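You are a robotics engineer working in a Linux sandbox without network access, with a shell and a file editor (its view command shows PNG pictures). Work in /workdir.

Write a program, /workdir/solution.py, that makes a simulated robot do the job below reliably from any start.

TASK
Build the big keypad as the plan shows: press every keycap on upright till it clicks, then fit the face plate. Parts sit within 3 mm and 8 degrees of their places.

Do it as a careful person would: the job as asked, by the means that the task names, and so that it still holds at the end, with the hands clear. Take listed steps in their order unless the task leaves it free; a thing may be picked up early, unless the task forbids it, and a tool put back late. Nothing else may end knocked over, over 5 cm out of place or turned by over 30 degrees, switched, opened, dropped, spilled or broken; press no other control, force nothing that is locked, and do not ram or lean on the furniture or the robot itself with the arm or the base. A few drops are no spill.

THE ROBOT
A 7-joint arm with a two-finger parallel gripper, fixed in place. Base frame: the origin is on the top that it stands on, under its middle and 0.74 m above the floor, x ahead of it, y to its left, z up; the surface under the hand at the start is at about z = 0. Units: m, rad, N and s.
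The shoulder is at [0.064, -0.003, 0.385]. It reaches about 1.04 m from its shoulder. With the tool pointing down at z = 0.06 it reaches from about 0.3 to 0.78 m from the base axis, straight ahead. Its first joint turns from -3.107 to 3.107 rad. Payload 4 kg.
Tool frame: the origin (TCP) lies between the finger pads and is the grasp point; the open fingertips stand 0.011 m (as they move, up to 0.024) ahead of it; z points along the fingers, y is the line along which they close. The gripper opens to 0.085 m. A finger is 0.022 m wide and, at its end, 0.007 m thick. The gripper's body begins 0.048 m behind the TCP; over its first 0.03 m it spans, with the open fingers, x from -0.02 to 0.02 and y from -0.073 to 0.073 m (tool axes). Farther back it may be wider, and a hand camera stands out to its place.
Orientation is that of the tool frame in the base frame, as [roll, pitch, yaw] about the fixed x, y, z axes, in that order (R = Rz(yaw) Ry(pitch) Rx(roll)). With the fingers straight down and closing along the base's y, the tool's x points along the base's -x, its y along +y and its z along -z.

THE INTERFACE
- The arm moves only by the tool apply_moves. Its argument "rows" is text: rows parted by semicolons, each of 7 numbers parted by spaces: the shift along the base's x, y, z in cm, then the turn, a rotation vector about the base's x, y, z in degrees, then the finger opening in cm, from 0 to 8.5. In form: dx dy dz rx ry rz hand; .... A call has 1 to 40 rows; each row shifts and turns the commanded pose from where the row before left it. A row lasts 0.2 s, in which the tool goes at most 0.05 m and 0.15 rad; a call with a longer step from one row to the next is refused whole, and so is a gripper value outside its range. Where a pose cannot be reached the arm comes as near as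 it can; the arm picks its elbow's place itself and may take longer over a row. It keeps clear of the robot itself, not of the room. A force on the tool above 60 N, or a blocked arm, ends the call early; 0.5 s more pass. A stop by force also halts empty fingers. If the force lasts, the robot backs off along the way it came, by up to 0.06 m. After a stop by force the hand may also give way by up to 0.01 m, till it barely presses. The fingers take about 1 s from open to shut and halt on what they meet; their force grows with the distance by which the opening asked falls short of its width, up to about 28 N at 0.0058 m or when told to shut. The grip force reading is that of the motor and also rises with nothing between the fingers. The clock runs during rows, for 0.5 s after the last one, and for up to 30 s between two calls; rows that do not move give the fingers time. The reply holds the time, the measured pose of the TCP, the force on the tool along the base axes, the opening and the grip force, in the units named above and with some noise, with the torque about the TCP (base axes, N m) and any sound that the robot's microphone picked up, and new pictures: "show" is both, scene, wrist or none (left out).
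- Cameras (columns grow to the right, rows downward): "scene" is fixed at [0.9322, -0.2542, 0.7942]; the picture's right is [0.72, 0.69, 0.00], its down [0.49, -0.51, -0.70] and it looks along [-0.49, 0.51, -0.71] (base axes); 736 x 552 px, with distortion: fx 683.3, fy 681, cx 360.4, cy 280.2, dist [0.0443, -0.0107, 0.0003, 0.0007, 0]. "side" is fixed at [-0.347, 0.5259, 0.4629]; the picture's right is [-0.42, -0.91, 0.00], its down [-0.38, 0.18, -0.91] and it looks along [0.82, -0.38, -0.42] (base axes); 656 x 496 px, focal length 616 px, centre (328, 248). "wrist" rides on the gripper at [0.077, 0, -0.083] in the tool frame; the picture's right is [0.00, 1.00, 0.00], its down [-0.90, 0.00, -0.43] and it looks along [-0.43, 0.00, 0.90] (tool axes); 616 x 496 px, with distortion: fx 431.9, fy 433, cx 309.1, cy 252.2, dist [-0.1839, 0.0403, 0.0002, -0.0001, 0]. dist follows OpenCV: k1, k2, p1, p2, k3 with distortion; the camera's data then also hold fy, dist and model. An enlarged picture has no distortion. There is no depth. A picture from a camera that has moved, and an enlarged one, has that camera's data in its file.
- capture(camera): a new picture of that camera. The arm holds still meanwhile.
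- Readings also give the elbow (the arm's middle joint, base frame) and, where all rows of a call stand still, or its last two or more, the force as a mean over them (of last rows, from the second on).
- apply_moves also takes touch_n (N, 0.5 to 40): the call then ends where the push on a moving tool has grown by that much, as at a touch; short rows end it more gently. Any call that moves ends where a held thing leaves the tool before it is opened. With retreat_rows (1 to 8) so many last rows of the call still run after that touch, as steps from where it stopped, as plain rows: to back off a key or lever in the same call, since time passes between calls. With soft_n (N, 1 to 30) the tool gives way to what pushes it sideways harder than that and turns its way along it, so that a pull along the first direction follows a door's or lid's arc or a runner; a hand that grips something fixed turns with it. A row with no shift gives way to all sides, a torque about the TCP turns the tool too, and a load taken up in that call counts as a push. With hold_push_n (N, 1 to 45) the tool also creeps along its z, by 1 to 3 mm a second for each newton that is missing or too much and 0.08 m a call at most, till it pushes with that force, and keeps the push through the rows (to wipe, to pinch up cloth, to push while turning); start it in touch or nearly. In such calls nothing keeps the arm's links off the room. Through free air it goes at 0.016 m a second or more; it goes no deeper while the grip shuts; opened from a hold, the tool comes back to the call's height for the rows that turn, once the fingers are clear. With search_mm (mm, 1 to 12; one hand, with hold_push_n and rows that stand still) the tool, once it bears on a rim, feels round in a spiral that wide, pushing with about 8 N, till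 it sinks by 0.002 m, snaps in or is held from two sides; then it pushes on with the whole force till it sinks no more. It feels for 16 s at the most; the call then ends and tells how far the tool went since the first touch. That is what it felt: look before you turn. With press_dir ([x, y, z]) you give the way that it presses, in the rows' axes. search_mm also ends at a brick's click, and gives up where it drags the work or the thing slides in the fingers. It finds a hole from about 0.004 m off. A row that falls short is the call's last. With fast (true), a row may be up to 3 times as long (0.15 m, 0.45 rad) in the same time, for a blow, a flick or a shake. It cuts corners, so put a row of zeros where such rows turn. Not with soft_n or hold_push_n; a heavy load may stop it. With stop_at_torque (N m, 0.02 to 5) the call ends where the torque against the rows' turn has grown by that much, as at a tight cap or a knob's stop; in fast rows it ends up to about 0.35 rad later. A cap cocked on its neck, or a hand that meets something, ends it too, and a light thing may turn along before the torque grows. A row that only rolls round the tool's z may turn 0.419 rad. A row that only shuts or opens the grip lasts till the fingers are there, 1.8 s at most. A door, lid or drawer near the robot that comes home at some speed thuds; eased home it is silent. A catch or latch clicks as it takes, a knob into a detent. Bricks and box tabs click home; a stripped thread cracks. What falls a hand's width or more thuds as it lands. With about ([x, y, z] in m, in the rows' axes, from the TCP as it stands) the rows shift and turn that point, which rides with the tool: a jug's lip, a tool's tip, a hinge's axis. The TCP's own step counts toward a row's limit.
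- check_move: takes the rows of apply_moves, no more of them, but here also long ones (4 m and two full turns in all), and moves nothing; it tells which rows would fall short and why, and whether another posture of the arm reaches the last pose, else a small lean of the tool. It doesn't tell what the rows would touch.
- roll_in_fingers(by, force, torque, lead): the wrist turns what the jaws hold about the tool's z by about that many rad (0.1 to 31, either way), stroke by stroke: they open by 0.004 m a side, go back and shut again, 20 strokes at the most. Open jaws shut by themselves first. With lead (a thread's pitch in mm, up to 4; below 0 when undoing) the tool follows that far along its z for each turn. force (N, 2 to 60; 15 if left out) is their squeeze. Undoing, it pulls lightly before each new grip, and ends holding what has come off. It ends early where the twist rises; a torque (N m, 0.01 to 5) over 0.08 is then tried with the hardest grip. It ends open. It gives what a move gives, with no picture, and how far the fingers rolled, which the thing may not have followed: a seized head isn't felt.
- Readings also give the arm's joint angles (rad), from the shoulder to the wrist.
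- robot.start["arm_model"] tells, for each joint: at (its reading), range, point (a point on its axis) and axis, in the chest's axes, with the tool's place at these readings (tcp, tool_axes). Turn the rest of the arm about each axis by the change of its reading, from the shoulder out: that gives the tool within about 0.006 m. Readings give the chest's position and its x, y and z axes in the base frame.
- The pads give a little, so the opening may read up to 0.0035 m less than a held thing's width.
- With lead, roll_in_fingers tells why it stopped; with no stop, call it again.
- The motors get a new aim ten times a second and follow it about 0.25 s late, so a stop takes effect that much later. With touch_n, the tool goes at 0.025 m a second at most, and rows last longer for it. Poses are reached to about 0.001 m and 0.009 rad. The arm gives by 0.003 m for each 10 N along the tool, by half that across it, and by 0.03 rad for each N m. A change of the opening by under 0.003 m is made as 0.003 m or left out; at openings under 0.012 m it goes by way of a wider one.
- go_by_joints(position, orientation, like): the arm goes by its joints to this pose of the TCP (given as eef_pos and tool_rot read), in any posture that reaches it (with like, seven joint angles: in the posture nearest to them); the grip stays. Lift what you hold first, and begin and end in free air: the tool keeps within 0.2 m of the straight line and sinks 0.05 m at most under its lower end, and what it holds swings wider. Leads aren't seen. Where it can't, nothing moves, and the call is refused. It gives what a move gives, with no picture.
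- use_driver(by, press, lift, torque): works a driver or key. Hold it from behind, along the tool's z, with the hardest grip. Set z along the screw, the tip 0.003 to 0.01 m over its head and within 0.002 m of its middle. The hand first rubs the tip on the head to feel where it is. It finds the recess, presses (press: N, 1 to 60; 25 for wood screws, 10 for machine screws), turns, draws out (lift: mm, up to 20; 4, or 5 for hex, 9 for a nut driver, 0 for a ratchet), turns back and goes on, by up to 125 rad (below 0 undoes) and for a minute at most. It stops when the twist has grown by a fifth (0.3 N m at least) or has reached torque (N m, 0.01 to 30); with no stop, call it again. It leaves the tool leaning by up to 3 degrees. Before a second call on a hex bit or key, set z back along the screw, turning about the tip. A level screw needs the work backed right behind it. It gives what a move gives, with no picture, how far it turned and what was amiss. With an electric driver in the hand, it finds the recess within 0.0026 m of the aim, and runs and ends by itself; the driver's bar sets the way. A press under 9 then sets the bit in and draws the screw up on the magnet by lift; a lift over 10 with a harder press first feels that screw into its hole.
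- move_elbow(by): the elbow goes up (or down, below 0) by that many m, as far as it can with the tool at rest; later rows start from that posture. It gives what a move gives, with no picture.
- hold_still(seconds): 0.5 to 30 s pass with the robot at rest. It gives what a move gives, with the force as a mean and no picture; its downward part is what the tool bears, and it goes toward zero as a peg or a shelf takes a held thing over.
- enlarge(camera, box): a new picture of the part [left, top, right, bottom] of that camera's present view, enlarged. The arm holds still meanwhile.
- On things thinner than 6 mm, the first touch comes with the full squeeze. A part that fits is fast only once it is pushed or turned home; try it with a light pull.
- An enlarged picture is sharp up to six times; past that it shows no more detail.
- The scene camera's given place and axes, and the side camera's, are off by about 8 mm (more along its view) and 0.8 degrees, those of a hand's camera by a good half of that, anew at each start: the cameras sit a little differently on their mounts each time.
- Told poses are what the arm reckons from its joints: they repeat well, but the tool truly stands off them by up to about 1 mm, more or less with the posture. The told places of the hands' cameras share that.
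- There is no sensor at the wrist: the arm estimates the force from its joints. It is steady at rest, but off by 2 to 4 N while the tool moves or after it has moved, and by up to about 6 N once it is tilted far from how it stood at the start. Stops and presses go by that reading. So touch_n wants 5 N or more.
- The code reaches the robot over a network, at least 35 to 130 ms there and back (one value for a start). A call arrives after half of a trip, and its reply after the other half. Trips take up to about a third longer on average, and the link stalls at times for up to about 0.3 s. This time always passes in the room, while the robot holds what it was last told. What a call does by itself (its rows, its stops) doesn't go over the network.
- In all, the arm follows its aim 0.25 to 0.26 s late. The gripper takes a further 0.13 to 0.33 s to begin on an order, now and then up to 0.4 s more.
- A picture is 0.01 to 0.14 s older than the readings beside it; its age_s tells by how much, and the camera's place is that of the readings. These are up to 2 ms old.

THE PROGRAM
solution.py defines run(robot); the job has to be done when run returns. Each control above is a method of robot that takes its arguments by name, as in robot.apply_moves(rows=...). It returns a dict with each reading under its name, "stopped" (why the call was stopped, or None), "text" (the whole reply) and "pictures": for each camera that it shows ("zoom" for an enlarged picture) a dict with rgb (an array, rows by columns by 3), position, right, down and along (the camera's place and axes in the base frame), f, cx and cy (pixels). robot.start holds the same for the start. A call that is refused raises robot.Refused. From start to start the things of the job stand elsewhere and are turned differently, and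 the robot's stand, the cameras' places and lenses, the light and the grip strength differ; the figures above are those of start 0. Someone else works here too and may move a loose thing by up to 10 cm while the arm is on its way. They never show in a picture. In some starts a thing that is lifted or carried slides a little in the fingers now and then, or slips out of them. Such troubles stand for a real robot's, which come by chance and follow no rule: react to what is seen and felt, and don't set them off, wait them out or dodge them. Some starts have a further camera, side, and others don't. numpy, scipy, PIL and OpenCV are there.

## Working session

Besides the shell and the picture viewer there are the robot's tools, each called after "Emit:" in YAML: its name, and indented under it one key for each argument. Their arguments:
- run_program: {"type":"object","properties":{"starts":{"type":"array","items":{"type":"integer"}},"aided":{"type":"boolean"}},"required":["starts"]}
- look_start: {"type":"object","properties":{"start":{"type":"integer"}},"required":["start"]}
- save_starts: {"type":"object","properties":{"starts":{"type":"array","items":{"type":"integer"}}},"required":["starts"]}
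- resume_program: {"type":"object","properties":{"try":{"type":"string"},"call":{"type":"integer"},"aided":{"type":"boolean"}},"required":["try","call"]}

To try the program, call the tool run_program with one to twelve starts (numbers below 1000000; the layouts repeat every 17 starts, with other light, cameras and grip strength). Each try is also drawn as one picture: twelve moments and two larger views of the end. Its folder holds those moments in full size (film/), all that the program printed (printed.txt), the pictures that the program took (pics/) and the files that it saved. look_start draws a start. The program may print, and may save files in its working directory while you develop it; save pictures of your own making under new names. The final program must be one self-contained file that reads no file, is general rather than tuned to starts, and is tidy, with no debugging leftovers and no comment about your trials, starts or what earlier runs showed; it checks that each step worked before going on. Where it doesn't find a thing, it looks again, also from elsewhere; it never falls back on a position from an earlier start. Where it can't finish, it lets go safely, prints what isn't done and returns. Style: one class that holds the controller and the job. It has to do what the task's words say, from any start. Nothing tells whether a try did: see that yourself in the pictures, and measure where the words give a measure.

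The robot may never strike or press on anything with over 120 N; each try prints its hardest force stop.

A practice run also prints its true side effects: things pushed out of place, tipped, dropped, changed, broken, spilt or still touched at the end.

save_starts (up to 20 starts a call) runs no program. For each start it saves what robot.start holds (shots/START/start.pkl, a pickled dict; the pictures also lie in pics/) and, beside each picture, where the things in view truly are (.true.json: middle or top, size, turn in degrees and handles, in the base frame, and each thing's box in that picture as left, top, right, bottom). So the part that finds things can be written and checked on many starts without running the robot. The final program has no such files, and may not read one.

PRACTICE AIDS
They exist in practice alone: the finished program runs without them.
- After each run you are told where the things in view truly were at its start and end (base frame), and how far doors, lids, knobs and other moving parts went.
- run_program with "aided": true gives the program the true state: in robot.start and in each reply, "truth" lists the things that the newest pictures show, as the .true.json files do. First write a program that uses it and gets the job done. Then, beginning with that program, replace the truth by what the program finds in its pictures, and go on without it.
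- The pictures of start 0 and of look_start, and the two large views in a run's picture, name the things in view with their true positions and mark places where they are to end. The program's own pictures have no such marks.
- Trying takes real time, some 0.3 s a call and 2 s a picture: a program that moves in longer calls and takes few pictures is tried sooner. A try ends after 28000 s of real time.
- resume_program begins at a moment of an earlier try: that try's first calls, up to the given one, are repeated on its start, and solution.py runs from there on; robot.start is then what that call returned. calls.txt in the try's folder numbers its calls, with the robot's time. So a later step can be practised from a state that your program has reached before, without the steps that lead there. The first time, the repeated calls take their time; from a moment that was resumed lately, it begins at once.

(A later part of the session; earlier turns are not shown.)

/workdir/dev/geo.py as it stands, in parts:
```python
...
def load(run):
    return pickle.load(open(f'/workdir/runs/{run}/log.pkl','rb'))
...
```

```bash
cd /workdir/dev; sed -n 1,380p part2.py
```

```text
# ---------------------------------------------------------------- the arm

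def arm_model(start):
    """The joints and the tool at some joint angles, in the base frame."""
    model, chest = start["arm_model"], shift(*start["chest position"])
    chest[:3, :3] = np.transpose(start["chest axes"])
    tool = shift(*model["tcp"])
    tool[:3, :3] = np.transpose(model["tool_axes"])
    return SimpleNamespace(joints=np.array(model["at"]), limits=np.array(model["range"]), tool=chest @ tool,
                           points=apply(chest, model["point"]), axes=np.array(model["axis"]) @ chest[:3, :3].T)


def posture_at(arm, joints):
    """Where the tool, the shoulder, the elbow and the wrist are, and how the joints move the tool."""
    links = np.tile(np.eye(4), (len(joints), 1, 1))
    links[:, :3, :3] = Rotation.from_rotvec(arm.axes * (joints - arm.joints)[:, None]).as_matrix()
    links[:, :3, 3] = arm.points - np.einsum("nij,nj->ni", links[:, :3, :3], arm.points)
    frames = np.array(list(accumulate(links, np.matmul)))
    points = np.einsum("nij,nj->ni", frames[:, :3, :3], arm.points) + frames[:, :3, 3]
    axes = np.einsum("nij,nj->ni", frames[:, :3, :3], arm.axes)
    tool = frames[-1] @ arm.tool
    line = (points[5] - points[1]) / np.linalg.norm(points[5] - points[1])
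    return SimpleNamespace(joints=joints, tool=tool, shoulder=points[1], elbow=points[3], wrist=points[5],
                           line=line, jacobian=np.vstack([np.cross(axes, tool[:3, 3] - points).T, axes.T]))


def swivel_of(posture):
    """How far the elbow is turned to the right, round the line from the shoulder to the wrist."""
    right, upper_arm = np.cross(posture.line, (0, 0, 1)), posture.elbow - posture.shoulder
    return np.arctan2(upper_arm @ right, upper_arm @ np.cross(right, posture.line))


def follow(arm, posture, poses, swivel=0.0):
    """The postures in which the arm passes poses: it moves its joints as little as it can.

    With swivel, the elbow also turns by that much at each pose.
    """
    for pose in poses:
        free = np.linalg.svd(posture.jacobian)[2][-1] if swivel else np.zeros(len(posture.joints))
        extra = swivel and free * swivel / (posture.line @ posture.jacobian[3:, :3] @ free[:3])
        for change in (extra, 0.0):
            change += np.linalg.pinv(posture.jacobian) @ np.concatenate(difference(posture.tool, pose))
            posture = posture_at(arm, posture.joints + np.clip(change, -0.6, 0.6))
        yield posture


def swing_elbow(arm, posture, angle):
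    """The postures through which the elbow swings by an angle while the tool is at rest."""
    count = int(np.ceil(abs(angle) / 0.1))
    return [posture, *follow(arm, posture, [posture.tool] * count, angle / max(count, 1))]


# ---------------------------------------------------------------- the hand

def attitude(heading, lean, roll=0.0):
    return turn(z=heading) @ turn(y=-lean) @ turn(x=np.pi + roll)


def angles_of(tool):
    heading, pitch, roll = Rotation.from_matrix((tool @ turn(x=np.pi))[:3, :3]).as_euler("ZYX")
    return heading, -pitch, roll


def pinch(heading, lean, depth):
    """The tool's pose, in a face's frame, that centres the pads on its sides, depth below it."""
    tool = attitude(heading, lean)
    across, along = np.meshgrid(np.linspace(-PAD_HALF_WIDTH, PAD_HALF_WIDTH, 23),
                                np.linspace(FINGERTIP - 0.037, FINGERTIP, 38))
    pad = apply(tool, np.stack([across, np.zeros_like(across), along], -1)).reshape(-1, 3)
    drop = -depth - pad[:, 2].min()
    x, y, _ = pad[pad[:, 2] + drop <= 0].mean(0)
    return shift(-x, -y, drop) @ tool


def way_out(grasp):
    """Two poses from a grasp on: straight up past the neighbours, then back along the fingers."""
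    raised = shift(z=0.018) @ grasp
    return [raised, raised @ shift(z=-0.045)]


def fingertip_height(tool):
    return apply(tool, [(side * PAD_HALF_WIDTH, 0, FINGERTIP) for side in (-1, 1)])[:, 2].min()


def clearance(tool, opening, obstacles):
    """The least distance of the hand from some points; below zero where they are inside it."""
    points = apply(inverse(tool), obstacles)
    points[:, 1] = np.abs(points[:, 1])
    boxes = np.concatenate([np.array(FINGER_BOXES) + (0, opening / 2, 0), BODY_BOXES])
    boxes[len(FINGER_BOXES):, 0, 1] = -boxes[len(FINGER_BOXES):, 1, 1]
    outside = np.maximum(boxes[:, :1] - points, points - boxes[:, 1:])
    return (np.linalg.norm(np.maximum(outside, 0), axis=-1) + np.minimum(outside.max(-1), 0)).min()


def walls(pose, rectangle, bottom, top):
    """Points on the sides of a block."""
    rim = outline(rectangle, 0.003, 0)[:, :3]
    return apply(pose, np.vstack([rim + (0, 0, z) for z in np.arange(top, bottom, -0.004)]))


class KeypadBuilder:
    """Drives the arm, and builds the keypad with it."""

    def __init__(self, robot):
        self.robot = robot
        self.clicked = False
        self.note(robot.start)
        self.opening = WIDE_OPEN
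        self.arm = arm_model(robot.start)
        joints = np.vstack([self.arm.points, self.arm.tool[:3, 3]])
        self.shoulder = np.r_[joints[0, :2], joints[1, 2]]
        self.upper_arm, self.forearm, self.hand_length = np.linalg.norm(np.diff(joints[1::2], axis=0), axis=1)
        self.lens = make_view(robot.start["pictures"]["wrist"])
        self.camera_on_tool = inverse(self.tool) @ self.lens.told
        self.mount = np.eye(4)  # corrects the told pose of the hand's camera
        self.bench = None  # the board's pose as first seen, which tells where the shelves are
        self.board = None
        self.plate = None
        self.keys = {}  # the loose keycaps whose places are known
        self.last_seen = None  # where a keycap went missing
        self.seated = set()
        self.failed_grasps = []

    # ------------------------------------------------------------ moving

    def note(self, reply):
        """Take in the readings of a reply; tells whether the call ran to its end."""
        self.reading = reply
        self.tool = shift(*reply["eef_pos"])
        self.tool[:3, :3] = Rotation.from_euler("xyz", reply["tool_rot"]).as_matrix()
        self.clicked |= any(word in str(reply.get("heard")) for word in ("snap", "click"))
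        return not reply.get("stopped")

    def rows(self, path):
        numbers = [[*(100 * move), *np.degrees(rotation), 100 * self.opening]
                   for move, rotation in map(difference, path, path[1:])]
        return ";".join(" ".join(f"{number:.4f}" for number in row) for row in numbers)

    def move(self, poses, step=0.047, **options):
        """Go straight from pose to pose; tells whether the arm got through unstopped."""
        path = steps([self.tool, *poses], step, 0.145)
        return all(self.note(self.robot.apply_moves(rows=self.rows(path[first:first + 41]), **options))
                   for first in range(0, len(path) - 1, 40))

    def lift(self, height):
        return self.move([shift(z=height) @ self.tool], step=0.015)

    def settle(self, target):
        """Take out what the arm is left short of a pose; tells whether it is about there."""
        for _ in range(2):
            if close_to(self.tool, target, 0.001, 0.012) or not self.move([target, target]):
                break
        return close_to(self.tool, target, 0.003, 0.03)

    def set_opening(self, opening):
        self.opening = opening
        self.move([self.tool])

    def holding(self):
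        return self.opening == 0 and self.reading["gripper_width"] > 0.003

    def holds(self, width):
        return self.holding() and width - 0.004 < self.reading["gripper_width"] < width + 0.002

    def push_down(self, force, **options):
        """Press straight down with a force for a moment."""
        self.note(self.robot.apply_moves(rows=self.rows([self.tool] * 6), hold_push_n=force,
                                         press_dir=[0, 0, -1], **options))

    def azimuth(self, point):
        return np.arctan2(point[1] - self.shoulder[1], point[0] - self.shoulder[0])

    def wrist_of(self, tool):
        return apply(tool, (0, 0, -self.hand_length))

    def twist_of(self, tool):
        """About how far the last joint is from the middle of its range."""
        return wrap(angles_of(tool)[0] - self.azimuth(self.wrist_of(tool)) - 0.5 * self.elbow_side())

    def reachable(self, tool):
        """Whether the wrist is neither too near the shoulder nor too far from it."""
        span = np.linalg.norm(self.wrist_of(tool) - self.shoulder)
        return 0.265 < span < self.upper_arm + self.forearm - 0.012

    def elbow_side(self):
        """1 if the front of the bench lies to the right of the arm, else -1."""
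        return np.sign(np.cross(self.bench[:3, 3] - self.shoulder, self.bench[:3, 1])[2])

    def posture(self):
        return posture_at(self.arm, np.array(self.reading["joint angles"]))

    def room(self, posture):
        """The margins of a posture: elbow swung out, over the table, off the shelves and the stops."""
        _, y, z = apply(inverse(self.bench), np.linspace(posture.elbow, posture.wrist, 9)).T
        shelves = np.hypot(np.maximum(SHELF_FRONT - y, 0), np.maximum(SHELF_HEIGHT - z, 0)).min()
        stops = np.minimum(posture.joints - self.arm.limits[:, 0], self.arm.limits[:, 1] - posture.joints)
        return np.r_[self.elbow_side() * swivel_of(posture) - 0.35, z[0] - 0.22, shelves - ARM_ROOM, stops - 0.04]

    def route(self, end, height, long_way, timing):
        """Poses that swing round the shoulder to the end, no lower than height on the way.

        The hand turns the short or the long way round, within the part of the way that timing names.
        """
        def polar(tool):
            heading, lean, roll = angles_of(tool)
            x, y, z = tool[:3, 3]
            azimuth = self.azimuth((x, y))
            radius = np.linalg.norm((x, y) - self.shoulder[:2])
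            return np.array([azimuth, radius, max(z, height), heading - azimuth, lean, roll])

        if apart(self.tool, end) < 0.01 and close_to(self.tool, end, 0.1, 0.15):
            return [end]
        first = polar(self.tool)
        change = wrap(polar(end) - first)
        change[3] -= long_way * 2 * np.pi * np.sign(change[3])
        count = 2 + int(max(apart(self.tool, end) / 0.038, np.abs(change[3:]).max() / 0.27))
        poses = []
        for part in np.linspace(0, 1, min(count, 24)):
            parts = np.repeat([part, np.interp(part, timing, (0, 1))], 3)
            azimuth, radius, z, twist, lean, roll = first + change * parts
            x, y = self.shoulder[:2] + radius * np.array([np.cos(azimuth), np.sin(azimuth)])
            poses.append(shift(x, y, z) @ attitude(azimuth + twist, lean, roll))
        return poses + [end]

    def plan_travel(self, end, height, then):
        """By how much the elbow has to rise first, and the routes on which the arm then has room."""
        posture = self.posture()
        least = np.minimum(self.room(posture), 0) - 0.002
        swings = (0, 0.3, -0.3, 0.6, -0.6, 0.9, -0.9, 1.2)
        if self.elbow_side() * swivel_of(posture) < 0.25:
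            swings, least[0] = [0], -np.inf
        for long_way in (False, True):
            routes = [self.route(end, height, long_way, timing) for timing in ((0, 1), (0.5, 1), (0, 0.5))]
            paths = [steps([self.tool, *poses, *then], 0.06, 0.3) for poses in routes]
            for swing in swings:
                swung = swing_elbow(self.arm, posture, self.elbow_side() * swing)
                roomy = [poses for poses, path in zip(routes, paths) if all(map(self.reachable, path[1:]))
                         and all(np.all(self.room(passed) >= least)
                                 for passed in chain(swung, follow(self.arm, swung[-1], path)))]
                if roomy:
                    return swung[-1].elbow[2] - posture.elbow[2], roomy
        return 0, []

    def travel(self, end, height=0.1, then=()):
        """Bring the tool over the things on the table to a pose, if it can go on from there as told."""
        for _ in range(4):
            rise, routes = self.plan_travel(end, height, then)
            if not rise:
                for poses in routes:
                    if "would fall short" not in self.robot.check_move(rows=self.rows([self.tool, *poses, *then])):
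                        return self.move(poses + [end])
                break
            if not self.note(self.robot.move_elbow(by=float(rise))):
                break
        return False

    def take_up_stance(self):
        """Go to free air before the board, and swing the elbow out to the front of the bench."""
        point = apply(self.bench, (0, -0.17, 0.22))
        if not self.travel(shift(*point) @ attitude(self.azimuth(point), 0), 0.15):
            return
        posture = self.posture()
        if self.elbow_side() * swivel_of(posture) < 0.5:
            like = swing_elbow(self.arm, posture, 0.7 * self.elbow_side() - swivel_of(posture))[-1].joints
            self.note(self.robot.go_by_joints(position=self.reading["eef_pos"],
                                              orientation=self.reading["tool_rot"], like=like.tolist()))

    # ------------------------------------------------------------ looking

    def picture(self):
        return make_view(self.robot.capture(camera="wrist")["pictures"]["wrist"], self.mount)

    def close_up(self, pose, half):
        """An enlarged picture of what lies within half of a pose."""
        self.lens.camera = self.tool @ self.camera_on_tool @ self.mount
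        pixels = project(self.lens, apply(pose, grid(half, half).reshape(-1, 3)))
        corners = np.clip([pixels.min(0), pixels.max(0)], 0, self.lens.size).astype(int)
        if np.any(corners[1] - corners[0] < 40):
            return self.picture()
        reply = self.robot.enlarge(camera="wrist", box=corners.ravel().tolist())
        return make_view(reply["pictures"]["zoom"], self.mount)

    def aim(self, point, distance, twist, lean):
        """The tool's pose at which the hand's camera has a point in the middle of its picture."""
        tool = attitude(self.azimuth(point) + twist, lean)
        return shift(*(point - apply(tool @ self.camera_on_tool, (0, 0, distance)))) @ tool

    def look_at(self, point, distance, twist=0.0, lean=0.44):
        """A picture of a point, from as near to the wished attitude as the arm can get, or None."""
        changes = sorted(product(np.arange(-1.2, 1.3, 0.4), np.arange(-0.6, 0.5, 0.15)),
                         key=lambda change: 0.4 * abs(change[0]) + abs(change[1]))
        poses = [self.aim(np.asarray(point), distance, twist + more_twist, lean + more_lean)
                 for more_twist, more_lean in changes]
        if not self.holding():
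            self.opening = WIDE_OPEN
        if any(map(self.travel, list(filter(self.reachable, poses))[:5])):
            return self.picture()
        self.take_up_stance()
        return None

    def board_guesses(self):
        """Poses at which the fixed cameras see something like the board, then some beside those."""
        for camera in ("scene", "side"):
            if camera in self.robot.start["pictures"]:
                view = make_view(self.robot.capture(camera=camera)["pictures"][camera])
                yield match_pattern(view, (*self.shoulder[:2], BOARD_HEIGHT), 0.7, greenness, board_pattern)
        for angle in (0.5, -1.0, -0.5):
            yield shift(*self.shoulder) @ turn(z=angle) @ shift(*-self.shoulder) @ self.bench

    def find_board(self):
        """Find the board, and learn from it how the hand's camera sits."""
        for self.bench in self.board_guesses():
            self.take_up_stance()
            view = self.look_at(self.bench[:3, 3], 0.3)
            board = view and see_board(view, self.bench[:3, 3], 0.2)
            if board is not None:
                if not close_to(board, self.bench, 0.15, 0.6):
                    self.bench = board
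                if self.calibrate(board):
                    return True
        return False

    def calibrate(self, board):
        """Fit the board's pose and the camera's mount to views from all round; tells whether they agree."""
        middle = apply(board, (*CIRCUIT[:2], 0))
        views, boards = [], []
        for twist, lean in ((0, 0.5), (0, -0.2), (-1.5, 0.15), (0, 0.15), (1.5, 0.15)):
            view = self.look_at(middle, 0.22, twist, lean)
            seen = view and see_board(view, board[:3, 3], 0.06)
            if seen is not None:
                views.append(view)
                boards.append(seen)
        if len(views) < 3:
            return False
        traces = [trace_outlines(view, seen, board_outlines(view, seen), 0.0015)
                  for view, seen in zip(views, boards)]

        def errors(amounts):
            mount, pose = nudge(self.mount, amounts[:6]), nudge(boards[0], amounts[6:], LEVEL_AXES)
            return np.concatenate([edge_errors(trace, view.told @ mount, pose)
                                   for view, trace in zip(views, traces)])

        amounts = least_squares(errors, np.zeros(10), loss="soft_l1", f_scale=0.0004, x_scale=0.001).x
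        if np.median(np.abs(errors(amounts))) > 0.0006:
            return False
        self.mount, self.board = nudge(self.mount, amounts[:6]), nudge(boards[0], amounts[6:], LEVEL_AXES)
        return True

    def track_board(self, view):
        """Correct the board's pose by a picture; tells whether the board is seen about where it was."""
        board = fit_board(view, self.board, (0.005, 0.003, 0.0015), FLAT_AXES)
        if board is not None:
            self.board = board
        return board is not None

    def find_board_again(self):
        """Look at the whole board from above and note where it is now; tells whether it was seen."""
        for distance, twist in ((0.26, 0.0), (0.34, 0.8), (0.34, -0.8)):
            view = self.look_at(apply(self.board, (*CIRCUIT[:2], 0)), distance, twist)
            if view and self.track_board(view):
                return True
            board = view and see_board(view, self.board[:3, 3], 0.16, self.seated)
            if board is not None:
                self.board = levelled(board, self.board[2, 3])
                return self.track_board(view)
        return False

    def table_height(self):
        return self.board[2, 3] - BOARD_HEIGHT

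    def seat(self, name):
        return self.board @ shift(*SEATS[name], SEATED_TOP)

    def note_keys(self, keys):
        """Add readings to the stock of loose keycaps, unless better ones gainsay them."""
        known = [key for key in self.keys.values() if all(key.name != new.name for new in keys)
                 or any(key.name == new.name and apart(key.pose, new.pose) < 0.005 for new in keys)]
        self.keys = {key.name: key for key in distinct(known + keys) if key.name not in self.seated}
```

```bash
cd /workdir/dev; sed -n 380,750p part2.py; cat debug.py; cat lib.py; cat show.sh; cat calls.py
```

```text
    def take_stock(self, view):
        """Note the loose keycaps and the plate that a picture shows."""
        lying = self.table_height() + TRAY_FLOOR
        centre = meet_plane(view.camera[:3, 3], view.camera[:3, 2], lying + KEY_HEIGHT)
        keys = see_keys(view, shift(*centre), 0.34)
        if apart(self.board, shift(*centre)) < 0.2:
            keys += see_keys(view, self.board @ shift(z=SEATED_TOP), 0.11)
        self.note_keys(distinct(keys))
        if self.plate is None:
            self.plate = see_plate(view, (*centre[:2], lying + PLATE_THICKNESS), 0.2)

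    def survey(self, found, first=None):
        """Look from one place after another, beginning at first, till found() is true."""
        places = [apply(self.board, (x, y, 0)) for x, y in LOOKOUTS]
        if first is not None:
            places = sorted(places + [first[:3, 3]], key=lambda place: apart(shift(*place), first))
        for twist, (x, y, _) in product((0.0, 1.0), places):
            if found():
                break
            view = self.look_at((x, y, self.table_height() + KEY_HEIGHT), 0.3, twist)
            if view:
                self.take_stock(view)
        return found()

    # ------------------------------------------------------------ grasping

    def board_obstacles(self):
        points = [walls(self.board, BOARD_WOOD, -BOARD_HEIGHT, 0)]
        for x, y in DOWELS:
            points += [walls(self.board, (x, y, 0.008, 0.008), 0, POST_TOP),
                       walls(self.board, (x, y, 0.003, 0.003), POST_TOP, DOWEL_TOP)]
        return np.vstack(points)

    def obstacles(self, name=None):
        """Points on all that is known to stand on the table, but for the named part."""
        faces = [key.pose for key in self.keys.values() if key.name != name] + list(map(self.seat, self.seated))
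        points = [self.board_obstacles()] + [walls(face, KEY_FACE, -KEY_HEIGHT, 0) for face in faces]
        if self.plate is not None and name != "plate":
            points += [walls(self.plate, PLATE, -PLATE_THICKNESS, 0), walls(self.plate, DISPLAY, 0, DISPLAY_HEIGHT)]
        return np.vstack(points)

    def can_place(self, tool, posts):
        return (self.reachable(tool) and abs(angles_of(tool)[1]) < 0.55
                and clearance(tool, SEAT_OPENING, posts) > 0.0015)

    def plan_grasps(self, name, face, seat, sides, depths, opening):
        """Ways to take a part by the block under a face, so as to set it on its seat; easiest first."""
        obstacles, posts = self.obstacles(name), self.board_obstacles()
        obstacles = obstacles[np.argsort(np.linalg.norm(obstacles - face[:3, 3], axis=1))[:2500]]
        failures = [grasp for grasp in self.failed_grasps if apart(grasp.face, face) < 0.008]
        plans = []
        for side, lean, depth in product(sides, np.radians(np.arange(-35, 56, 5)), depths):
            grip = pinch(side * np.pi / 2, lean, depth)
            grasp, placed = face @ grip, seat @ grip
            if not all(map(self.reachable, [grasp] + way_out(grasp))):
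                continue
            cost = (abs(lean) + 0.08 * abs(self.twist_of(grasp)) + 60 * (depths[0] - depth)
                    + (0.06 * abs(self.twist_of(placed)) if self.can_place(placed, posts) else 0.5)
                    + 150 * max(0, 0.004 - clearance(grasp, opening, obstacles))
                    + sum(1.0 for failure in failures if failure.side % 2 == side % 2)
                    + sum(0.5 for failure in failures if failure.side == side and abs(failure.lean - lean) < 0.1))
            plans.append(SimpleNamespace(face=face, side=side, lean=lean, depth=depth, grip=grip, cost=cost))
        return sorted(plans, key=lambda plan: plan.cost)

    def approach(self, plans, opening):
        """Go to the ready pose of the first plan that the arm can follow with some play; gives it."""
        self.opening = opening
        for plan in plans[:80]:
            grasp = plan.face @ plan.grip
            raised, ready = way_out(grasp)
            play = [shift(x, y) @ grasp for x, y in product((-0.002, 0.002), repeat=2)]
            if self.travel(ready, then=[raised, *play]):
                return plan
        self.take_up_stance()
        return None

    def grasp(self, plan, face, width):
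        """Come down on a part from the ready pose, take it and lift it; gives its pose in the hand."""
        grasp = face @ plan.grip
        raised, ready = way_out(grasp)
        if self.move([ready, raised, raised], step=0.015, touch_n=FIRM_TOUCH) and self.settle(raised):
            if not self.move([grasp], step=0.004, touch_n=TOUCH):
                self.lift(0.0007)
            if fingertip_height(inverse(face) @ self.tool) < -0.0045:
                opening = self.opening
                self.set_opening(0.0)
                if self.holds(width):
                    held = inverse(self.tool) @ face
                    if self.move(way_out(self.tool), step=0.02) and self.holds(width):
                        return held
                    self.put_down_here()
                    return None
                self.set_opening(max(opening, self.reading["gripper_width"] + 0.004))
        self.failed_grasps.append(plan)
        self.move(way_out(self.tool))
        return None

    def put_down_here(self):
        """Lower whatever the fingers hold till it rests on something, let go and draw back."""
        self.move([self.tool])
        if self.holding():
            drop = fingertip_height(self.tool) - self.table_height() + 0.003
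            if not self.move([shift(z=-drop) @ self.tool], step=0.004, touch_n=TOUCH):
                self.lift(0.0005)
            self.set_opening(min(self.reading["gripper_width"] + 0.008, WIDE_OPEN))
            self.move(way_out(self.tool))

    def carry(self, held, target, thickness):
        """Carry a part, level and clear of the dowels, to above its target."""
        end = levelled(target, self.board[2, 3] + CARRY_HEIGHT + thickness) @ inverse(held)
        return self.travel(end, end[2, 3], then=[target @ inverse(held)]) and self.holding()

    # ------------------------------------------------------------ the keycaps

    def plan_key(self, name):
        return self.plan_grasps(name, self.keys[name].pose, self.seat(name), range(4), (0.0105, 0.007), KEY_OPENING)

    def pick_key(self, key):
        """Look closely at a keycap and take it; gives its pose in the hand, or None."""
        plan = self.approach(self.plan_key(key.name), KEY_OPENING)
        if not plan:
            return None
        view = self.close_up(key.pose, 0.032)
        face = measure_key(view, key.name, key.pose, ALL_AXES)
        held, self.last_seen = None, key.pose
        if face is not None:
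            key.pose = levelled(face) if tilt_of(face) < 0.1 else face
            key.ink = ink_image(view, key.pose, 0.0125)
            if close_to(key.pose, plan.face, 0.012, 0.15) and not self.on_stem(key):
                held = self.grasp(plan, key.pose, 2 * KEY_FACE[2])
        if face is None or held is not None:
            del self.keys[key.name]
        return held

    def on_stem(self, key):
        seat = self.seat(key.name)
        return close_to(shift(z=seat[2, 3] - key.pose[2, 3]) @ key.pose, seat, 0.004, 0.14)

    def measure_held_key(self, key, held):
        """Where a keycap now sits in the fingers, or None."""
        expected = self.tool @ held
        face = follow_held_key(self.close_up(expected, 0.028), key, expected, np.abs(held[1, :2]).argmax())
        return None if face is None else inverse(self.tool) @ face

    def hover_over_stem(self, key, held):
        """Carry a keycap to its stem and look at both; gives its pose in the hand, or None."""
        for _ in range(3):
            seat = self.seat(key.name)
            if not (self.can_place(seat @ inverse(held), self.board_obstacles()) and self.carry(held, seat, KEY_HEIGHT)):
                break
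            if self.track_board(self.picture()):
                return self.measure_held_key(key, held)
            if not self.find_board_again():
                break
        return None

    def slip_onto_stem(self, key, held, feel):
        """Lower a keycap till its stem is in it, feeling round for it if told; tells whether it is."""
        seat = self.seat(key.name)
        home = seat @ inverse(held)
        over_stem = shift(z=STEM_TOP + KEY_HEIGHT - SEATED_TOP + 0.004) @ home
        if not (self.move([shift(z=0.022) @ over_stem, over_stem, over_stem], step=0.012, touch_n=FIRM_TOUCH)
                and self.settle(over_stem)):
            return False
        self.move([shift(z=-0.007) @ home], step=0.002, touch_n=FIRM_TOUCH)
        if feel and self.tool[2, 3] - home[2, 3] > 0.0055:
            self.push_down(FIRM_TOUCH, search_mm=4)
        if self.clicked or not self.holding():
            return self.clicked
        held = self.measure_held_key(key, held)
        return held is not None and close_to(self.tool @ held, shift(z=0.0005) @ seat, 0.0032, 0.1)

    def press_home(self, name):
        """Press a keycap with the shut fingertips till it clicks; tells whether it is home."""
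        face = self.seat(name)[:3, 3]
        self.opening = 0.0
        for heading in (angles_of(self.tool)[0], self.azimuth(face)):
            on_face = shift(*face) @ attitude(heading, 0) @ shift(z=-FINGERTIP)
            if self.travel(shift(z=0.025) @ on_face, then=[on_face]):
                break
        else:
            return False
        self.set_opening(0.0)
        self.move([shift(z=-0.007) @ on_face], step=0.004, touch_n=TOUCH)
        self.clicked = False
        pressed = abs(self.tool[2, 3] - on_face[2, 3]) < 0.004
        for force in PUSHES:
            if pressed and not self.clicked:
                self.push_down(force)
        self.lift(0.05)
        return pressed

    def press_on(self, key, held):
        """Put the held keycap on its stem and press it home; tells whether it is."""
        self.clicked = False
        for attempt in range(4):
            measured = self.hover_over_stem(key, held)
            if measured is None:
                break
            held = measured
            home = self.seat(key.name) @ inverse(held)
            if not self.can_place(home, self.board_obstacles()) or fingertip_height(home) < self.board[2, 3] + 0.004:
                break
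            if self.slip_onto_stem(key, held, feel=attempt >= 2):
                self.last_seen = self.seat(key.name)
                self.set_opening(SEAT_OPENING)
                self.lift(0.03)
                return self.clicked or self.press_home(key.name)
            self.lift(0.02)
        self.set_aside(key, held)
        return False

    def set_aside(self, key, held):
        """Set a keycap down on the free table before the board, where it is easy to take anew."""
        self.move([self.tool])
        obstacles = self.obstacles()
        for y, x in product((-0.17, -0.24, -0.31), (0.08, 0.0, 0.16, -0.08)):
            spot = levelled(self.board @ shift(x, y), self.table_height() + KEY_HEIGHT)
            if self.holding() and np.linalg.norm(obstacles[:, :2] - spot[:2, 3], axis=1).min() > 0.05:
                if self.carry(held, spot, KEY_HEIGHT):
                    self.keys[key.name] = SimpleNamespace(name=key.name, pose=spot, score=0)
                    break
        self.last_seen = self.tool @ held
        self.put_down_here()

    def check_keys(self):
        """Look at the board; gives the names of the keycaps that are seen upright on their stems."""
        good = set()
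        for twist in (0.0, 0.8, -0.8):
            view = len(good) < len(SEATS) and self.look_at(apply(self.board, (*CIRCUIT[:2], 0)), 0.23, twist)
            if view and (self.track_board(view) or self.find_board_again()):
                view = self.close_up(self.board @ shift(*CIRCUIT[:2], SEATED_TOP), 0.085)
                for name in set(SEATS) - good:
                    pose, score = fit_key(view, name, self.seat(name), FLAT_AXES)
                    if score > 0 and close_to(pose, self.seat(name), 0.0025, 0.1):
                        good.add(name)
        return good

    def mount_key(self, key):
        """Bring a keycap home on its stem; tells whether it is."""
        if self.on_stem(key):
            return self.press_home(self.keys.pop(key.name).name)
        held = self.pick_key(key)
        return held is not None and self.press_on(key, held)

    def next_key(self, names):
        """The keycap to take next: one that lies in the way on the board, or else the easiest."""
        def cost(name):
            astray = inside(apply(inverse(self.board), self.keys[name].pose[:3, 3]), BOARD_WOOD)
            return min([plan.cost for plan in self.plan_key(name)], default=9) - 2 * astray

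        return min(names, key=cost)

    def mount_keys(self):
        """Press all keycaps on; tells whether all are seen on their stems in the end."""
        tries = dict.fromkeys(SEATS, 0)
        while True:
            if len(self.seated) == len(SEATS):
                self.seated = self.check_keys()
            wanted = [name for name in SEATS if name not in self.seated and tries[name] < 8]
            if not wanted:
                return len(self.seated) == len(SEATS)
            if not self.survey(lambda: all(name in self.keys for name in wanted), self.last_seen):
                for name in wanted:
                    tries[name] += 0 if name in self.keys else 4
                wanted = [name for name in wanted if name in self.keys]
            if wanted:
                name = self.next_key(wanted)
                tries[name] += 1
                if self.mount_key(self.keys[name]):
                    self.seated.add(name)

    # ------------------------------------------------------------ the face plate

    def plate_seat(self):
        return self.board @ shift(z=POST_TOP + PLATE_THICKNESS)

    def look_at_plate(self, expected):
        """Look at the plate from above; gives its pose, or None if it isn't about there."""
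        view = self.look_at(expected[:3, 3], 0.26)
        return view and see_plate(view, expected[:3, 3], 0.12)

    def measure_plate(self, expected):
        """The plate's exact pose, from close by, or None if it isn't about where it is expected."""
        return fit_plate(self.picture(), expected, 0.15)

    def pick_plate(self):
        """Take the plate by its display; gives its pose in the hand, or None."""
        display = shift(*DISPLAY[:2], DISPLAY_HEIGHT)
        plans = self.plan_grasps("plate", self.plate @ display, self.plate_seat() @ display, (0, 2), (0.018,),
                                 DISPLAY_OPENING)
        plan = self.approach(plans, DISPLAY_OPENING)
        plate = plan and self.measure_plate(self.plate)
        held = None if plate is None else self.grasp(plan, plate @ display, 2 * DISPLAY[3])
        return None if held is None else held @ inverse(display)

    def lay_plate(self, held):
        """Carry the plate to the board and lower it onto the dowels; tells whether it is down."""
        thickness = PLATE_THICKNESS + 0.008
        if not (self.carry(held, self.plate_seat() @ shift(y=-0.085), thickness) and self.track_board(self.picture())):
            return False
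        seat = self.plate_seat()
        over_dowels = shift(z=DOWEL_TOP - POST_TOP + 0.005) @ seat
        if not self.carry(held, seat, thickness):
            return False
        for _ in range(4):
            plate = self.measure_plate(self.tool @ held)
            if plate is None:
                return False
            held = inverse(self.tool) @ plate
            if close_to(plate, over_dowels, 0.0012, 0.01):
                break
            self.move([over_dowels @ inverse(held)] * 2, step=0.006, touch_n=FIRM_TOUCH)
        self.move([shift(z=-0.002) @ seat @ inverse(held)], step=0.002, touch_n=TOUCH)
        plate = self.measure_plate(self.tool @ held)
        if plate is not None and close_to(plate, seat, 0.004, 0.03):
            self.set_opening(SEAT_OPENING)
            self.move(way_out(self.tool), step=0.015)
            return True
        self.lift(over_dowels[2, 3] - (self.tool @ held)[2, 3] + 0.01)
        return False

    def plate_is_fitted(self):
        """Whether the plate lies level at the height of the posts, which it only can round the keys."""
        seat = self.plate_seat()
        return close_to(self.plate, shift(*self.plate[:2, 3], seat[2, 3]) @ turn(z=yaw_of(self.plate)), 0.0025, 0.03)

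    def mount_plate(self):
        """Fit the face plate; tells whether it is seen in its place in the end."""
        for _ in range(8):
            last_seen = self.plate
            self.plate = None if last_seen is None else self.look_at_plate(last_seen)
            if not self.survey(lambda: self.plate is not None, last_seen):
                return False
            if self.plate_is_fitted():
                return True
            held = self.pick_plate()
            if held is None:
                continue
            if self.lay_plate(held):
                self.plate = self.plate_seat()
                continue
            self.move([self.tool])
            if not (self.holding() and self.carry(held, self.plate, PLATE_THICKNESS + 0.008)):
                self.plate = self.tool @ held
            self.put_down_here()
            self.find_board_again()
        return False

    # ------------------------------------------------------------ the job

    def build(self):
        """Do the job; gives what is left undone, or None."""
        if not self.find_board():
            return "the switch board was not found, so nothing is built"
        if not self.mount_keys():
            missing = ", ".join(name for name in SEATS if name not in self.seated)
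            return f"keycaps {missing} are not on, so the face plate is not fitted either"
        if not self.mount_plate():
            return "all keycaps are on, but the face plate is not fitted"
        return None


def run(robot):
    builder = KeypadBuilder(robot)
    undone = builder.build()
    print(f"Not done: {undone}." if undone else "The keypad is built.")


# ======== development tracing ========
import time as _time, pickle as _pickle, traceback as _tb
_plain_run = run
LIMIT = 900
def _fmt(v):
    if isinstance(v, np.ndarray) and v.shape == (4, 4):
        e = np.degrees(Rotation.from_matrix(v[:3, :3]).as_euler("ZYX"))
        return "<%.1f %.1f %.1f|%.1f %.1f %.1f>" % (*(v[:3, 3] * 1000), *e)
    if isinstance(v, SimpleNamespace):
        if hasattr(v, "side"): return "plan(side %d lean %.0f depth %.1f cost %.2f)" % (v.side, np.degrees(v.lean), v.depth * 1000, v.cost)
        if hasattr(v, "name"): return "%s:%.2f%s" % (v.name, v.score, _fmt(v.pose))
        return "view"
    if isinstance(v, (list, tuple, set)): return "[" + " ".join(_fmt(x) for x in list(v)[:12]) + "]" if len(v) <= 12 else "[..%d]" % len(v)
    if isinstance(v, np.ndarray): return str(v.round(3).tolist()) if v.size < 8 else "arr"
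    if isinstance(v, float): return "%.4g" % v
    if callable(v): return "fn"
    return str(v)
class _Proxy:
    def __init__(self, r): self._r = r; self.start = r.start; self.Refused = r.Refused; self.n = 0; self.log = []; self.t = 0; self.elbow = 0
    def __getattr__(self, name):
        f = getattr(self._r, name)
        def call(**kw):
            rep = f(**kw); self.n += 1
            self.log.append((self.n, name, kw, {k: v for k, v in rep.items() if k != "pictures"}, {c: {k: v for k, v in p.items() if k != "rgb"} for c, p in rep.get("pictures", {}).items()}))
            if "time" in rep: self.t = rep["time"]
            if self.t > LIMIT: raise SystemError("time limit")
            if name == "check_move":
                if "would fall short" in rep: print("      #%d check: %s" % (self.n, rep["would fall short"][:150]))
            elif "eef_pos" in rep and (rep["stopped"] or "heard" in rep or "hold_push_n" in kw or name != "apply_moves"):
                print("      #%d %s %s pos %s F %s w %s heard %s went %s stop: %s" % (self.n, name, {k: v for k, v in kw.items() if k not in ("rows", "press_dir", "position", "orientation", "like")}, rep["eef_pos"], rep["wrist_force"], rep["gripper_width"], rep.get("heard"), rep.get("the tool went since the first touch"), str(rep["stopped"])[:110]))
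            return rep
        return call
def _trace(owner, name, P, depth=[0]):
    f = owner[name] if isinstance(owner, dict) else getattr(owner, name)
    def g(*a, **k):
        n0 = P.n; depth[0] += 1
        try: r = f(*a, **k)
        finally: depth[0] -= 1
        print("  " * depth[0] + "%s(%s) #%d-%d t%.0f -> %s" % (name, " ".join(_fmt(x) for x in a if not isinstance(x, KeypadBuilder)), n0, P.n, P.t, _fmt(r)))
        if name == "calibrate": print("  MOUNT", _fmt(a[0].mount), "BOARD", _fmt(a[0].board)); P.mount = a[0].mount; P.board = a[0].board
        if name == "track_board": print("      BOARD", _fmt(a[0].board))
        if name == "take_stock": print("  STOCK", " ".join("%s(%.0f,%.0f,%.0f)" % (n, *(p.pose[:3, 3] * 1e3)) for n, p in a[0].keys.items()), "plate", _fmt(a[0].plate))
        return r
    if isinstance(owner, dict): owner[name] = g
    else: setattr(owner, name, g)
def run(robot):
    P = _Proxy(robot); P.mount = P.board = None
    for n in "calibrate take_stock approach grasp put_down_here set_aside measure_held_key press_on pick_key check_keys look_at_plate measure_plate pick_plate lay_plate take_up_stance track_board find_board_again slip_onto_stem press_home right_key".split():
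        if hasattr(KeypadBuilder, n): _trace(KeypadBuilder, n, P)
    _trace(_plain_run.__globals__, "measure_key", P)
    try: _plain_run(P)
    except SystemError: print("LIMIT")
    except Exception: print("EXC", _tb.format_exc()[-900:])
    finally:
        _pickle.dump(dict(log=P.log, mount=P.mount, board=P.board), open("log.pkl", "wb")); print("cpu %.0f t %.0f" % (_time.process_time(), P.t))
import sys, json, pickle, glob, os
sys.path.insert(0,'/workdir/dev')
from main import *
import main
from PIL import Image
def fmt(v):
    if v is None: return 'None'
    e=np.degrees(Rotation.from_matrix(v[:3,:3]).as_euler("ZYX"))
    return "<%.1f %.1f %.1f|%.1f %.1f %.1f>"%(*(v[:3,3]*1000),*e)
def pose_of(s):
    a=[float(x) for x in s.strip('<>').replace('|',' ').split()]
    p=shift(*(np.array(a[:3])/1000)); p[:3,:3]=Rotation.from_euler("ZYX",a[3:],degrees=True).as_matrix(); return p
def tool_of(rep):
    t=shift(*rep['eef_pos']); t[:3,:3]=Rotation.from_euler('xyz',rep['tool_rot']).as_matrix(); return t
class Run:
    def __init__(s,name):
        s.dir=sorted(glob.glob('/workdir/runs/%s*'%name.rstrip('/')),key=len)[0]
        d=pickle.load(open(s.dir+'/log.pkl','rb')); s.log=d['log']; s.mount=d['mount']; s.board=d['board']
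        files=sorted([f for f in glob.glob(s.dir+'/pics/*.png') if not os.path.basename(f).startswith('000_')],key=lambda f:int(os.path.basename(f).split('_')[0]))
        calls=[(e[0],c,p) for e in s.log for c,p in e[4].items()]
        s.pics={}
        if len(files)==len(calls):
            for f,(n,c,p) in zip(files,calls): s.pics[n]=(f,c,p)
        else:
            js=[(f,json.load(open(f[:-3]+'json'))) for f in files]; i=0
            for n,c,p in calls:
                if i<len(js) and js[i][0].endswith(c+'.png') and np.allclose(js[i][1]['position'],p['position'],atol=2e-4): s.pics[n]=(js[i][0],c,p); i+=1
    def view(s,n,mount=True):
        f,c,p=s.pics[n]
        return make_view(dict(p,rgb=np.array(Image.open(f).convert('RGB'))), s.mount if (mount and c in('wrist','zoom')) else None)
    def tool(s,n):
        for e in reversed(s.log[:n]):
            if 'eef_pos' in e[3]: return tool_of(e[3])
    def rep(s,n): return s.log[n-1][3]
def draw(view,pts,col=(0,255,255),img=None,r=1):
    if img is None: img=view.blurred[0].astype(np.uint8).copy()
    for u,v in project(view,pts):
        if abs(u)<5000 and abs(v)<5000: cv2.circle(img,(int(u*16),int(v*16)),r*16,col,-1,cv2.LINE_AA,4)
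    return img
def save(imgs,cols=3,w=500,path='/workdir/view/m.png'):
    h=max(int(i.shape[0]*w/i.shape[1]) for i in imgs); rows=(len(imgs)+cols-1)//cols
    out=np.zeros((rows*h,cols*w,3),np.uint8)
    for k,i in enumerate(imgs):
        j=cv2.resize(i,(w,int(i.shape[0]*w/i.shape[1])),interpolation=cv2.INTER_AREA)
        out[k//cols*h:k//cols*h+j.shape[0],k%cols*w:k%cols*w+w]=j
    Image.fromarray(out).save(path)
# usage: show.sh run  -> compact log
grep -v -E "STOCK|^ *take_stock|BOARD <|track_board.*True|measure_key\(" /workdir/runs/$1/printed.txt | sed -E -e 's/stop: stopped in row/ROW/; s/: the force on the tool changed.*//; s/heard None went None//; s/ went None//; s/ stop: None//; s/apply_moves//; s/\(\[plan.*\] 0\.0/([] 0.0/' | cut -c1-${2:-170}
from lib import *
R=Run(sys.argv[1]); a,b=map(int,sys.argv[2:4])
for n,name,kw,rep,_ in R.log[a-1:b]:
    if 'eef_pos' not in rep or name in('capture','enlarge'): print(n,name,str(rep.get('would fall short',''))[:100]); continue
    T=tool_of(rep); w=apply(T,(0,0,-0.3095)); e=np.array(rep['elbow'])
    print(n,name[:5],len(kw.get('rows','').split(';')),'t%.1f'%rep['time'],'E',e.round(3),'W',w.round(3),fmt(T),'w',rep['gripper_width'],'F',rep['finger_force'],rep['wrist_force'] if len(sys.argv)>4 else '',rep['joint angles'] if len(sys.argv)>5 else '',rep.get('heard') or '',str(rep['stopped'] or '')[11:75])
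```

```bash
cd /workdir/dev; sh show.sh 010_start0 200 | grep -n -A22 "check_keys" | head -40; ls /workdir/runs/010_start0; python3 - <<'E'
import json
d=json.load(open('/workdir/shots/0/pics/'+sorted(__import__('os').listdir('/workdir/shots/0/pics'))[0])) if False else None
import glob
f=glob.glob('/workdir/shots/0/pics/*scene*.true.json')[0]
t=json.load(open(f))
for x in (t if isinstance(t,list) else t['things']): print(str(x)[:260])
E
```

```text
139:check_keys() #302-306 t438 -> [3 7 1 Clear 6 2 4 Cancel 8 Confirm 9 5]
140-look_at_plate(<711.1 330.4 11.6|0.0 0.1 -0.3>) #306-309 t441 -> <711.8 330.7 11.5|-0.0 0.0 -0.2>
141-  approach([..16] 0.042) #309-311 t446 -> plan(side 0 lean 10 depth 18.0 cost 0.34)
142-  measure_plate(<711.8 330.7 11.5|-0.0 0.0 -0.2>) #311-312 t446 -> <712.6 330.5 11.3|0.0 0.0 0.1>
143-  grasp(plan(side 0 lean 10 depth 18.0 cost 0.34) <712.6 392.9 33.4|0.0 0.0 0.1> 0.026) #312-316 t453 -> <0.6 0.2 7.1|0.1 -9.9 179.9>
144-pick_plate() #309-316 t453 -> <-3.3 62.7 28.7|0.1 -9.9 179.9>
145-  measure_plate(<449.1 268.8 82.8|0.5 0.0 -0.2>) #321-322 t458 -> <448.6 269.3 82.4|0.6 0.0 -0.1>
146-  measure_plate(<448.9 268.4 67.2|0.6 0.1 -0.1>) #323-324 t460 -> <449.2 268.8 67.8|0.6 0.1 -0.2>
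147-      #325  {'touch_n': 6} pos [0.4471, 0.3311, 0.0743] F [1.1, -2.4, 2.0] w 0.0259  ROW 14
148-  measure_plate(<449.1 269.4 45.3|0.5 -0.2 0.3>) #325-326 t464 -> <448.3 267.4 50.0|0.4 -1.4 1.9>
149-lay_plate(<-3.3 62.7 28.7|0.1 -9.9 179.9>) #316-327 t465 -> False
150-      #332  {'touch_n': 6} pos [0.7103, 0.3936, 0.0404] F [0.2, -1.5, 2.2] w 0.0259  ROW 21
151-put_down_here() #330-335 t478 -> None
152-find_board_again() #335-338 t482 -> True
153-look_at_plate(<711.8 330.7 11.5|-0.0 0.0 -0.2>) #338-341 t485 -> <711.6 331.9 11.4|0.3 0.1 -0.2>
154-  approach([..16] 0.042) #341-343 t489 -> plan(side 0 lean 10 depth 18.0 cost 0.34)
155-  measure_plate(<711.6 331.9 11.4|0.3 0.1 -0.2>) #343-344 t489 -> <712.4 331.7 11.5|0.3 0.0 0.1>
156-  grasp(plan(side 0 lean 10 depth 18.0 cost 0.34) <712.0 394.2 33.6|0.3 0.0 0.1> 0.026) #344-348 t497 -> <0.7 0.2 6.9|-0.0 -10.0 180.0>
157-pick_plate() #341-348 t497 -> <-3.1 62.7 28.6|-0.0 -10.0 180.0>
158-  measure_plate(<448.0 269.5 83.2|0.4 -0.2 0.1>) #353-354 t502 -> <447.8 269.9 83.0|0.6 -0.2 0.1>
159-  measure_plate(<449.1 267.9 67.3|0.5 0.2 -0.3>) #355-356 t504 -> <449.2 268.3 67.4|0.6 0.3 -0.3>
160-      #357  {'touch_n': 6} pos [0.4477, 0.3303, 0.0743] F [0.6, 0.4, 1.3] w 0.0259  ROW 14
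161-  measure_plate(<450.1 268.4 45.4|0.6 -0.2 0.1>) #357-358 t507 -> <449.5 267.2 48.2|0.2 -2.3 1.0>
calls.txt
film.png
log.pkl
printed.txt
solution.py
{'name': 'face plate', 'centre': [0.712, 0.33, 0.018], 'size': [0.208, 0.18, 0.027], 'yaw': 0.0, 'tilt': 0, 'foot_top_z': [0.004, 0.031], 'box': [441, 308, 645, 475]}
{'name': 'number keycap', 'centre': [0.09, 0.239, 0.012], 'size': [0.028, 0.028, 0.015], 'yaw': 8.0, 'tilt': 0, 'foot_top_z': [0.004, 0.019], 'box': [194, 203, 217, 223]}
{'name': 'clear keycap', 'centre': [0.15, 0.239, 0.012], 'size': [0.028, 0.028, 0.015], 'yaw': -5.0, 'tilt': 0, 'foot_top_z': [0.004, 0.019], 'box': [216, 217, 239, 239]}
{'name': 'number keycap', 'centre': [0.21, 0.239, 0.012], 'size': [0.028, 0.028, 0.015], 'yaw': 84.0, 'tilt': 0, 'foot_top_z': [0.004, 0.019], 'box': [239, 234, 263, 256]}
{'name': 'number keycap', 'centre': [0.27, 0.239, 0.012], 'size': [0.028, 0.028, 0.015], 'yaw': -12.0, 'tilt': 0, 'foot_top_z': [0.004, 0.019], 'box': [263, 250, 287, 273]}
{'name': 'number keycap', 'centre': [0.09, 0.311, 0.012], 'size': [0.028, 0.028, 0.015], 'yaw': -6.0, 'tilt': 0, 'foot_top_z': [0.004, 0.019], 'box': [227, 184, 249, 204]}
{'name': 'number keycap', 'centre': [0.15, 0.311, 0.012], 'size': [0.028, 0.028, 0.015], 'yaw': -88.0, 'tilt': 0, 'foot_top_z': [0.004, 0.019], 'box': [248, 198, 271, 218]}
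{'name': 'confirm keycap', 'centre': [0.21, 0.311, 0.012], 'size': [0.028, 0.028, 0.015], 'yaw': 4.0, 'tilt': 0, 'foot_top_z': [0.004, 0.019], 'box': [271, 213, 295, 234]}
{'name': 'number keycap', 'centre': [0.27, 0.311, 0.012], 'size': [0.028, 0.028, 0.015], 'yaw': 14.0, 'tilt': 0, 'foot_top_z': [0.004, 0.019], 'box': [296, 229, 319, 250]}
{'name': 'number keycap', 'centre': [0.621, 0.195, 0.012], 'size': [0.028, 0.028, 0.015], 'yaw': -7.0, 'tilt': 0, 'foot_top_z': [0.004, 0.019], 'box': [413, 388, 442, 418]}
{'name': 'number keycap', 'centre': [0.681, 0.194, 0.012], 'size': [0.028, 0.028, 0.015], 'yaw': 6.0, 'tilt': 0, 'foot_top_z': [0.004, 0.019], 'box': [448, 414, 479, 445]}
{'name': 'cancel keycap', 'centre': [0.741, 0.194, 0.012], 'size': [0.028, 0.028, 0.015], 'yaw': -3.0, 'tilt': 0, 'foot_top_z': [0.004, 0.019], 'box': [486, 442, 518, 476]}
{'name': 'number keycap', 'centre': [0.801, 0.193, 0.012], 'size': [0.028, 0.028, 0.015], 'yaw': 93.0, 'tilt': 0, 'foot_top_z': [0.004, 0.019], 'box': [527, 472, 561, 508]}
{'name': 'keypad plan', 'centre': [0.439, 0.555, 0.133], 'size': [0.42, 0.193, 0.265], 'yaw': 0.0, 'tilt': 0, 'foot_top_z': [0.0, 0.265], 'box': [351, 30, 653, 310]}
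{'name': 'switch board', 'centre': [0.45, 0.27, 0.029], 'size': [0.21, 0.184, 0.057], 'yaw': 0.0, 'tilt': 0, 'foot_top_z': [0.0, 0.057], 'box': [278, 231, 464, 386]}
{'name': 'small keycap tray', 'centre': [0.18, 0.275, 0.006], 'size': [0.26, 0.2, 0.011], 'yaw': 0.0, 'tilt': 0, 'foot_top_z': [0.0, 0.011], 'box': [163, 171, 350, 298]}
```

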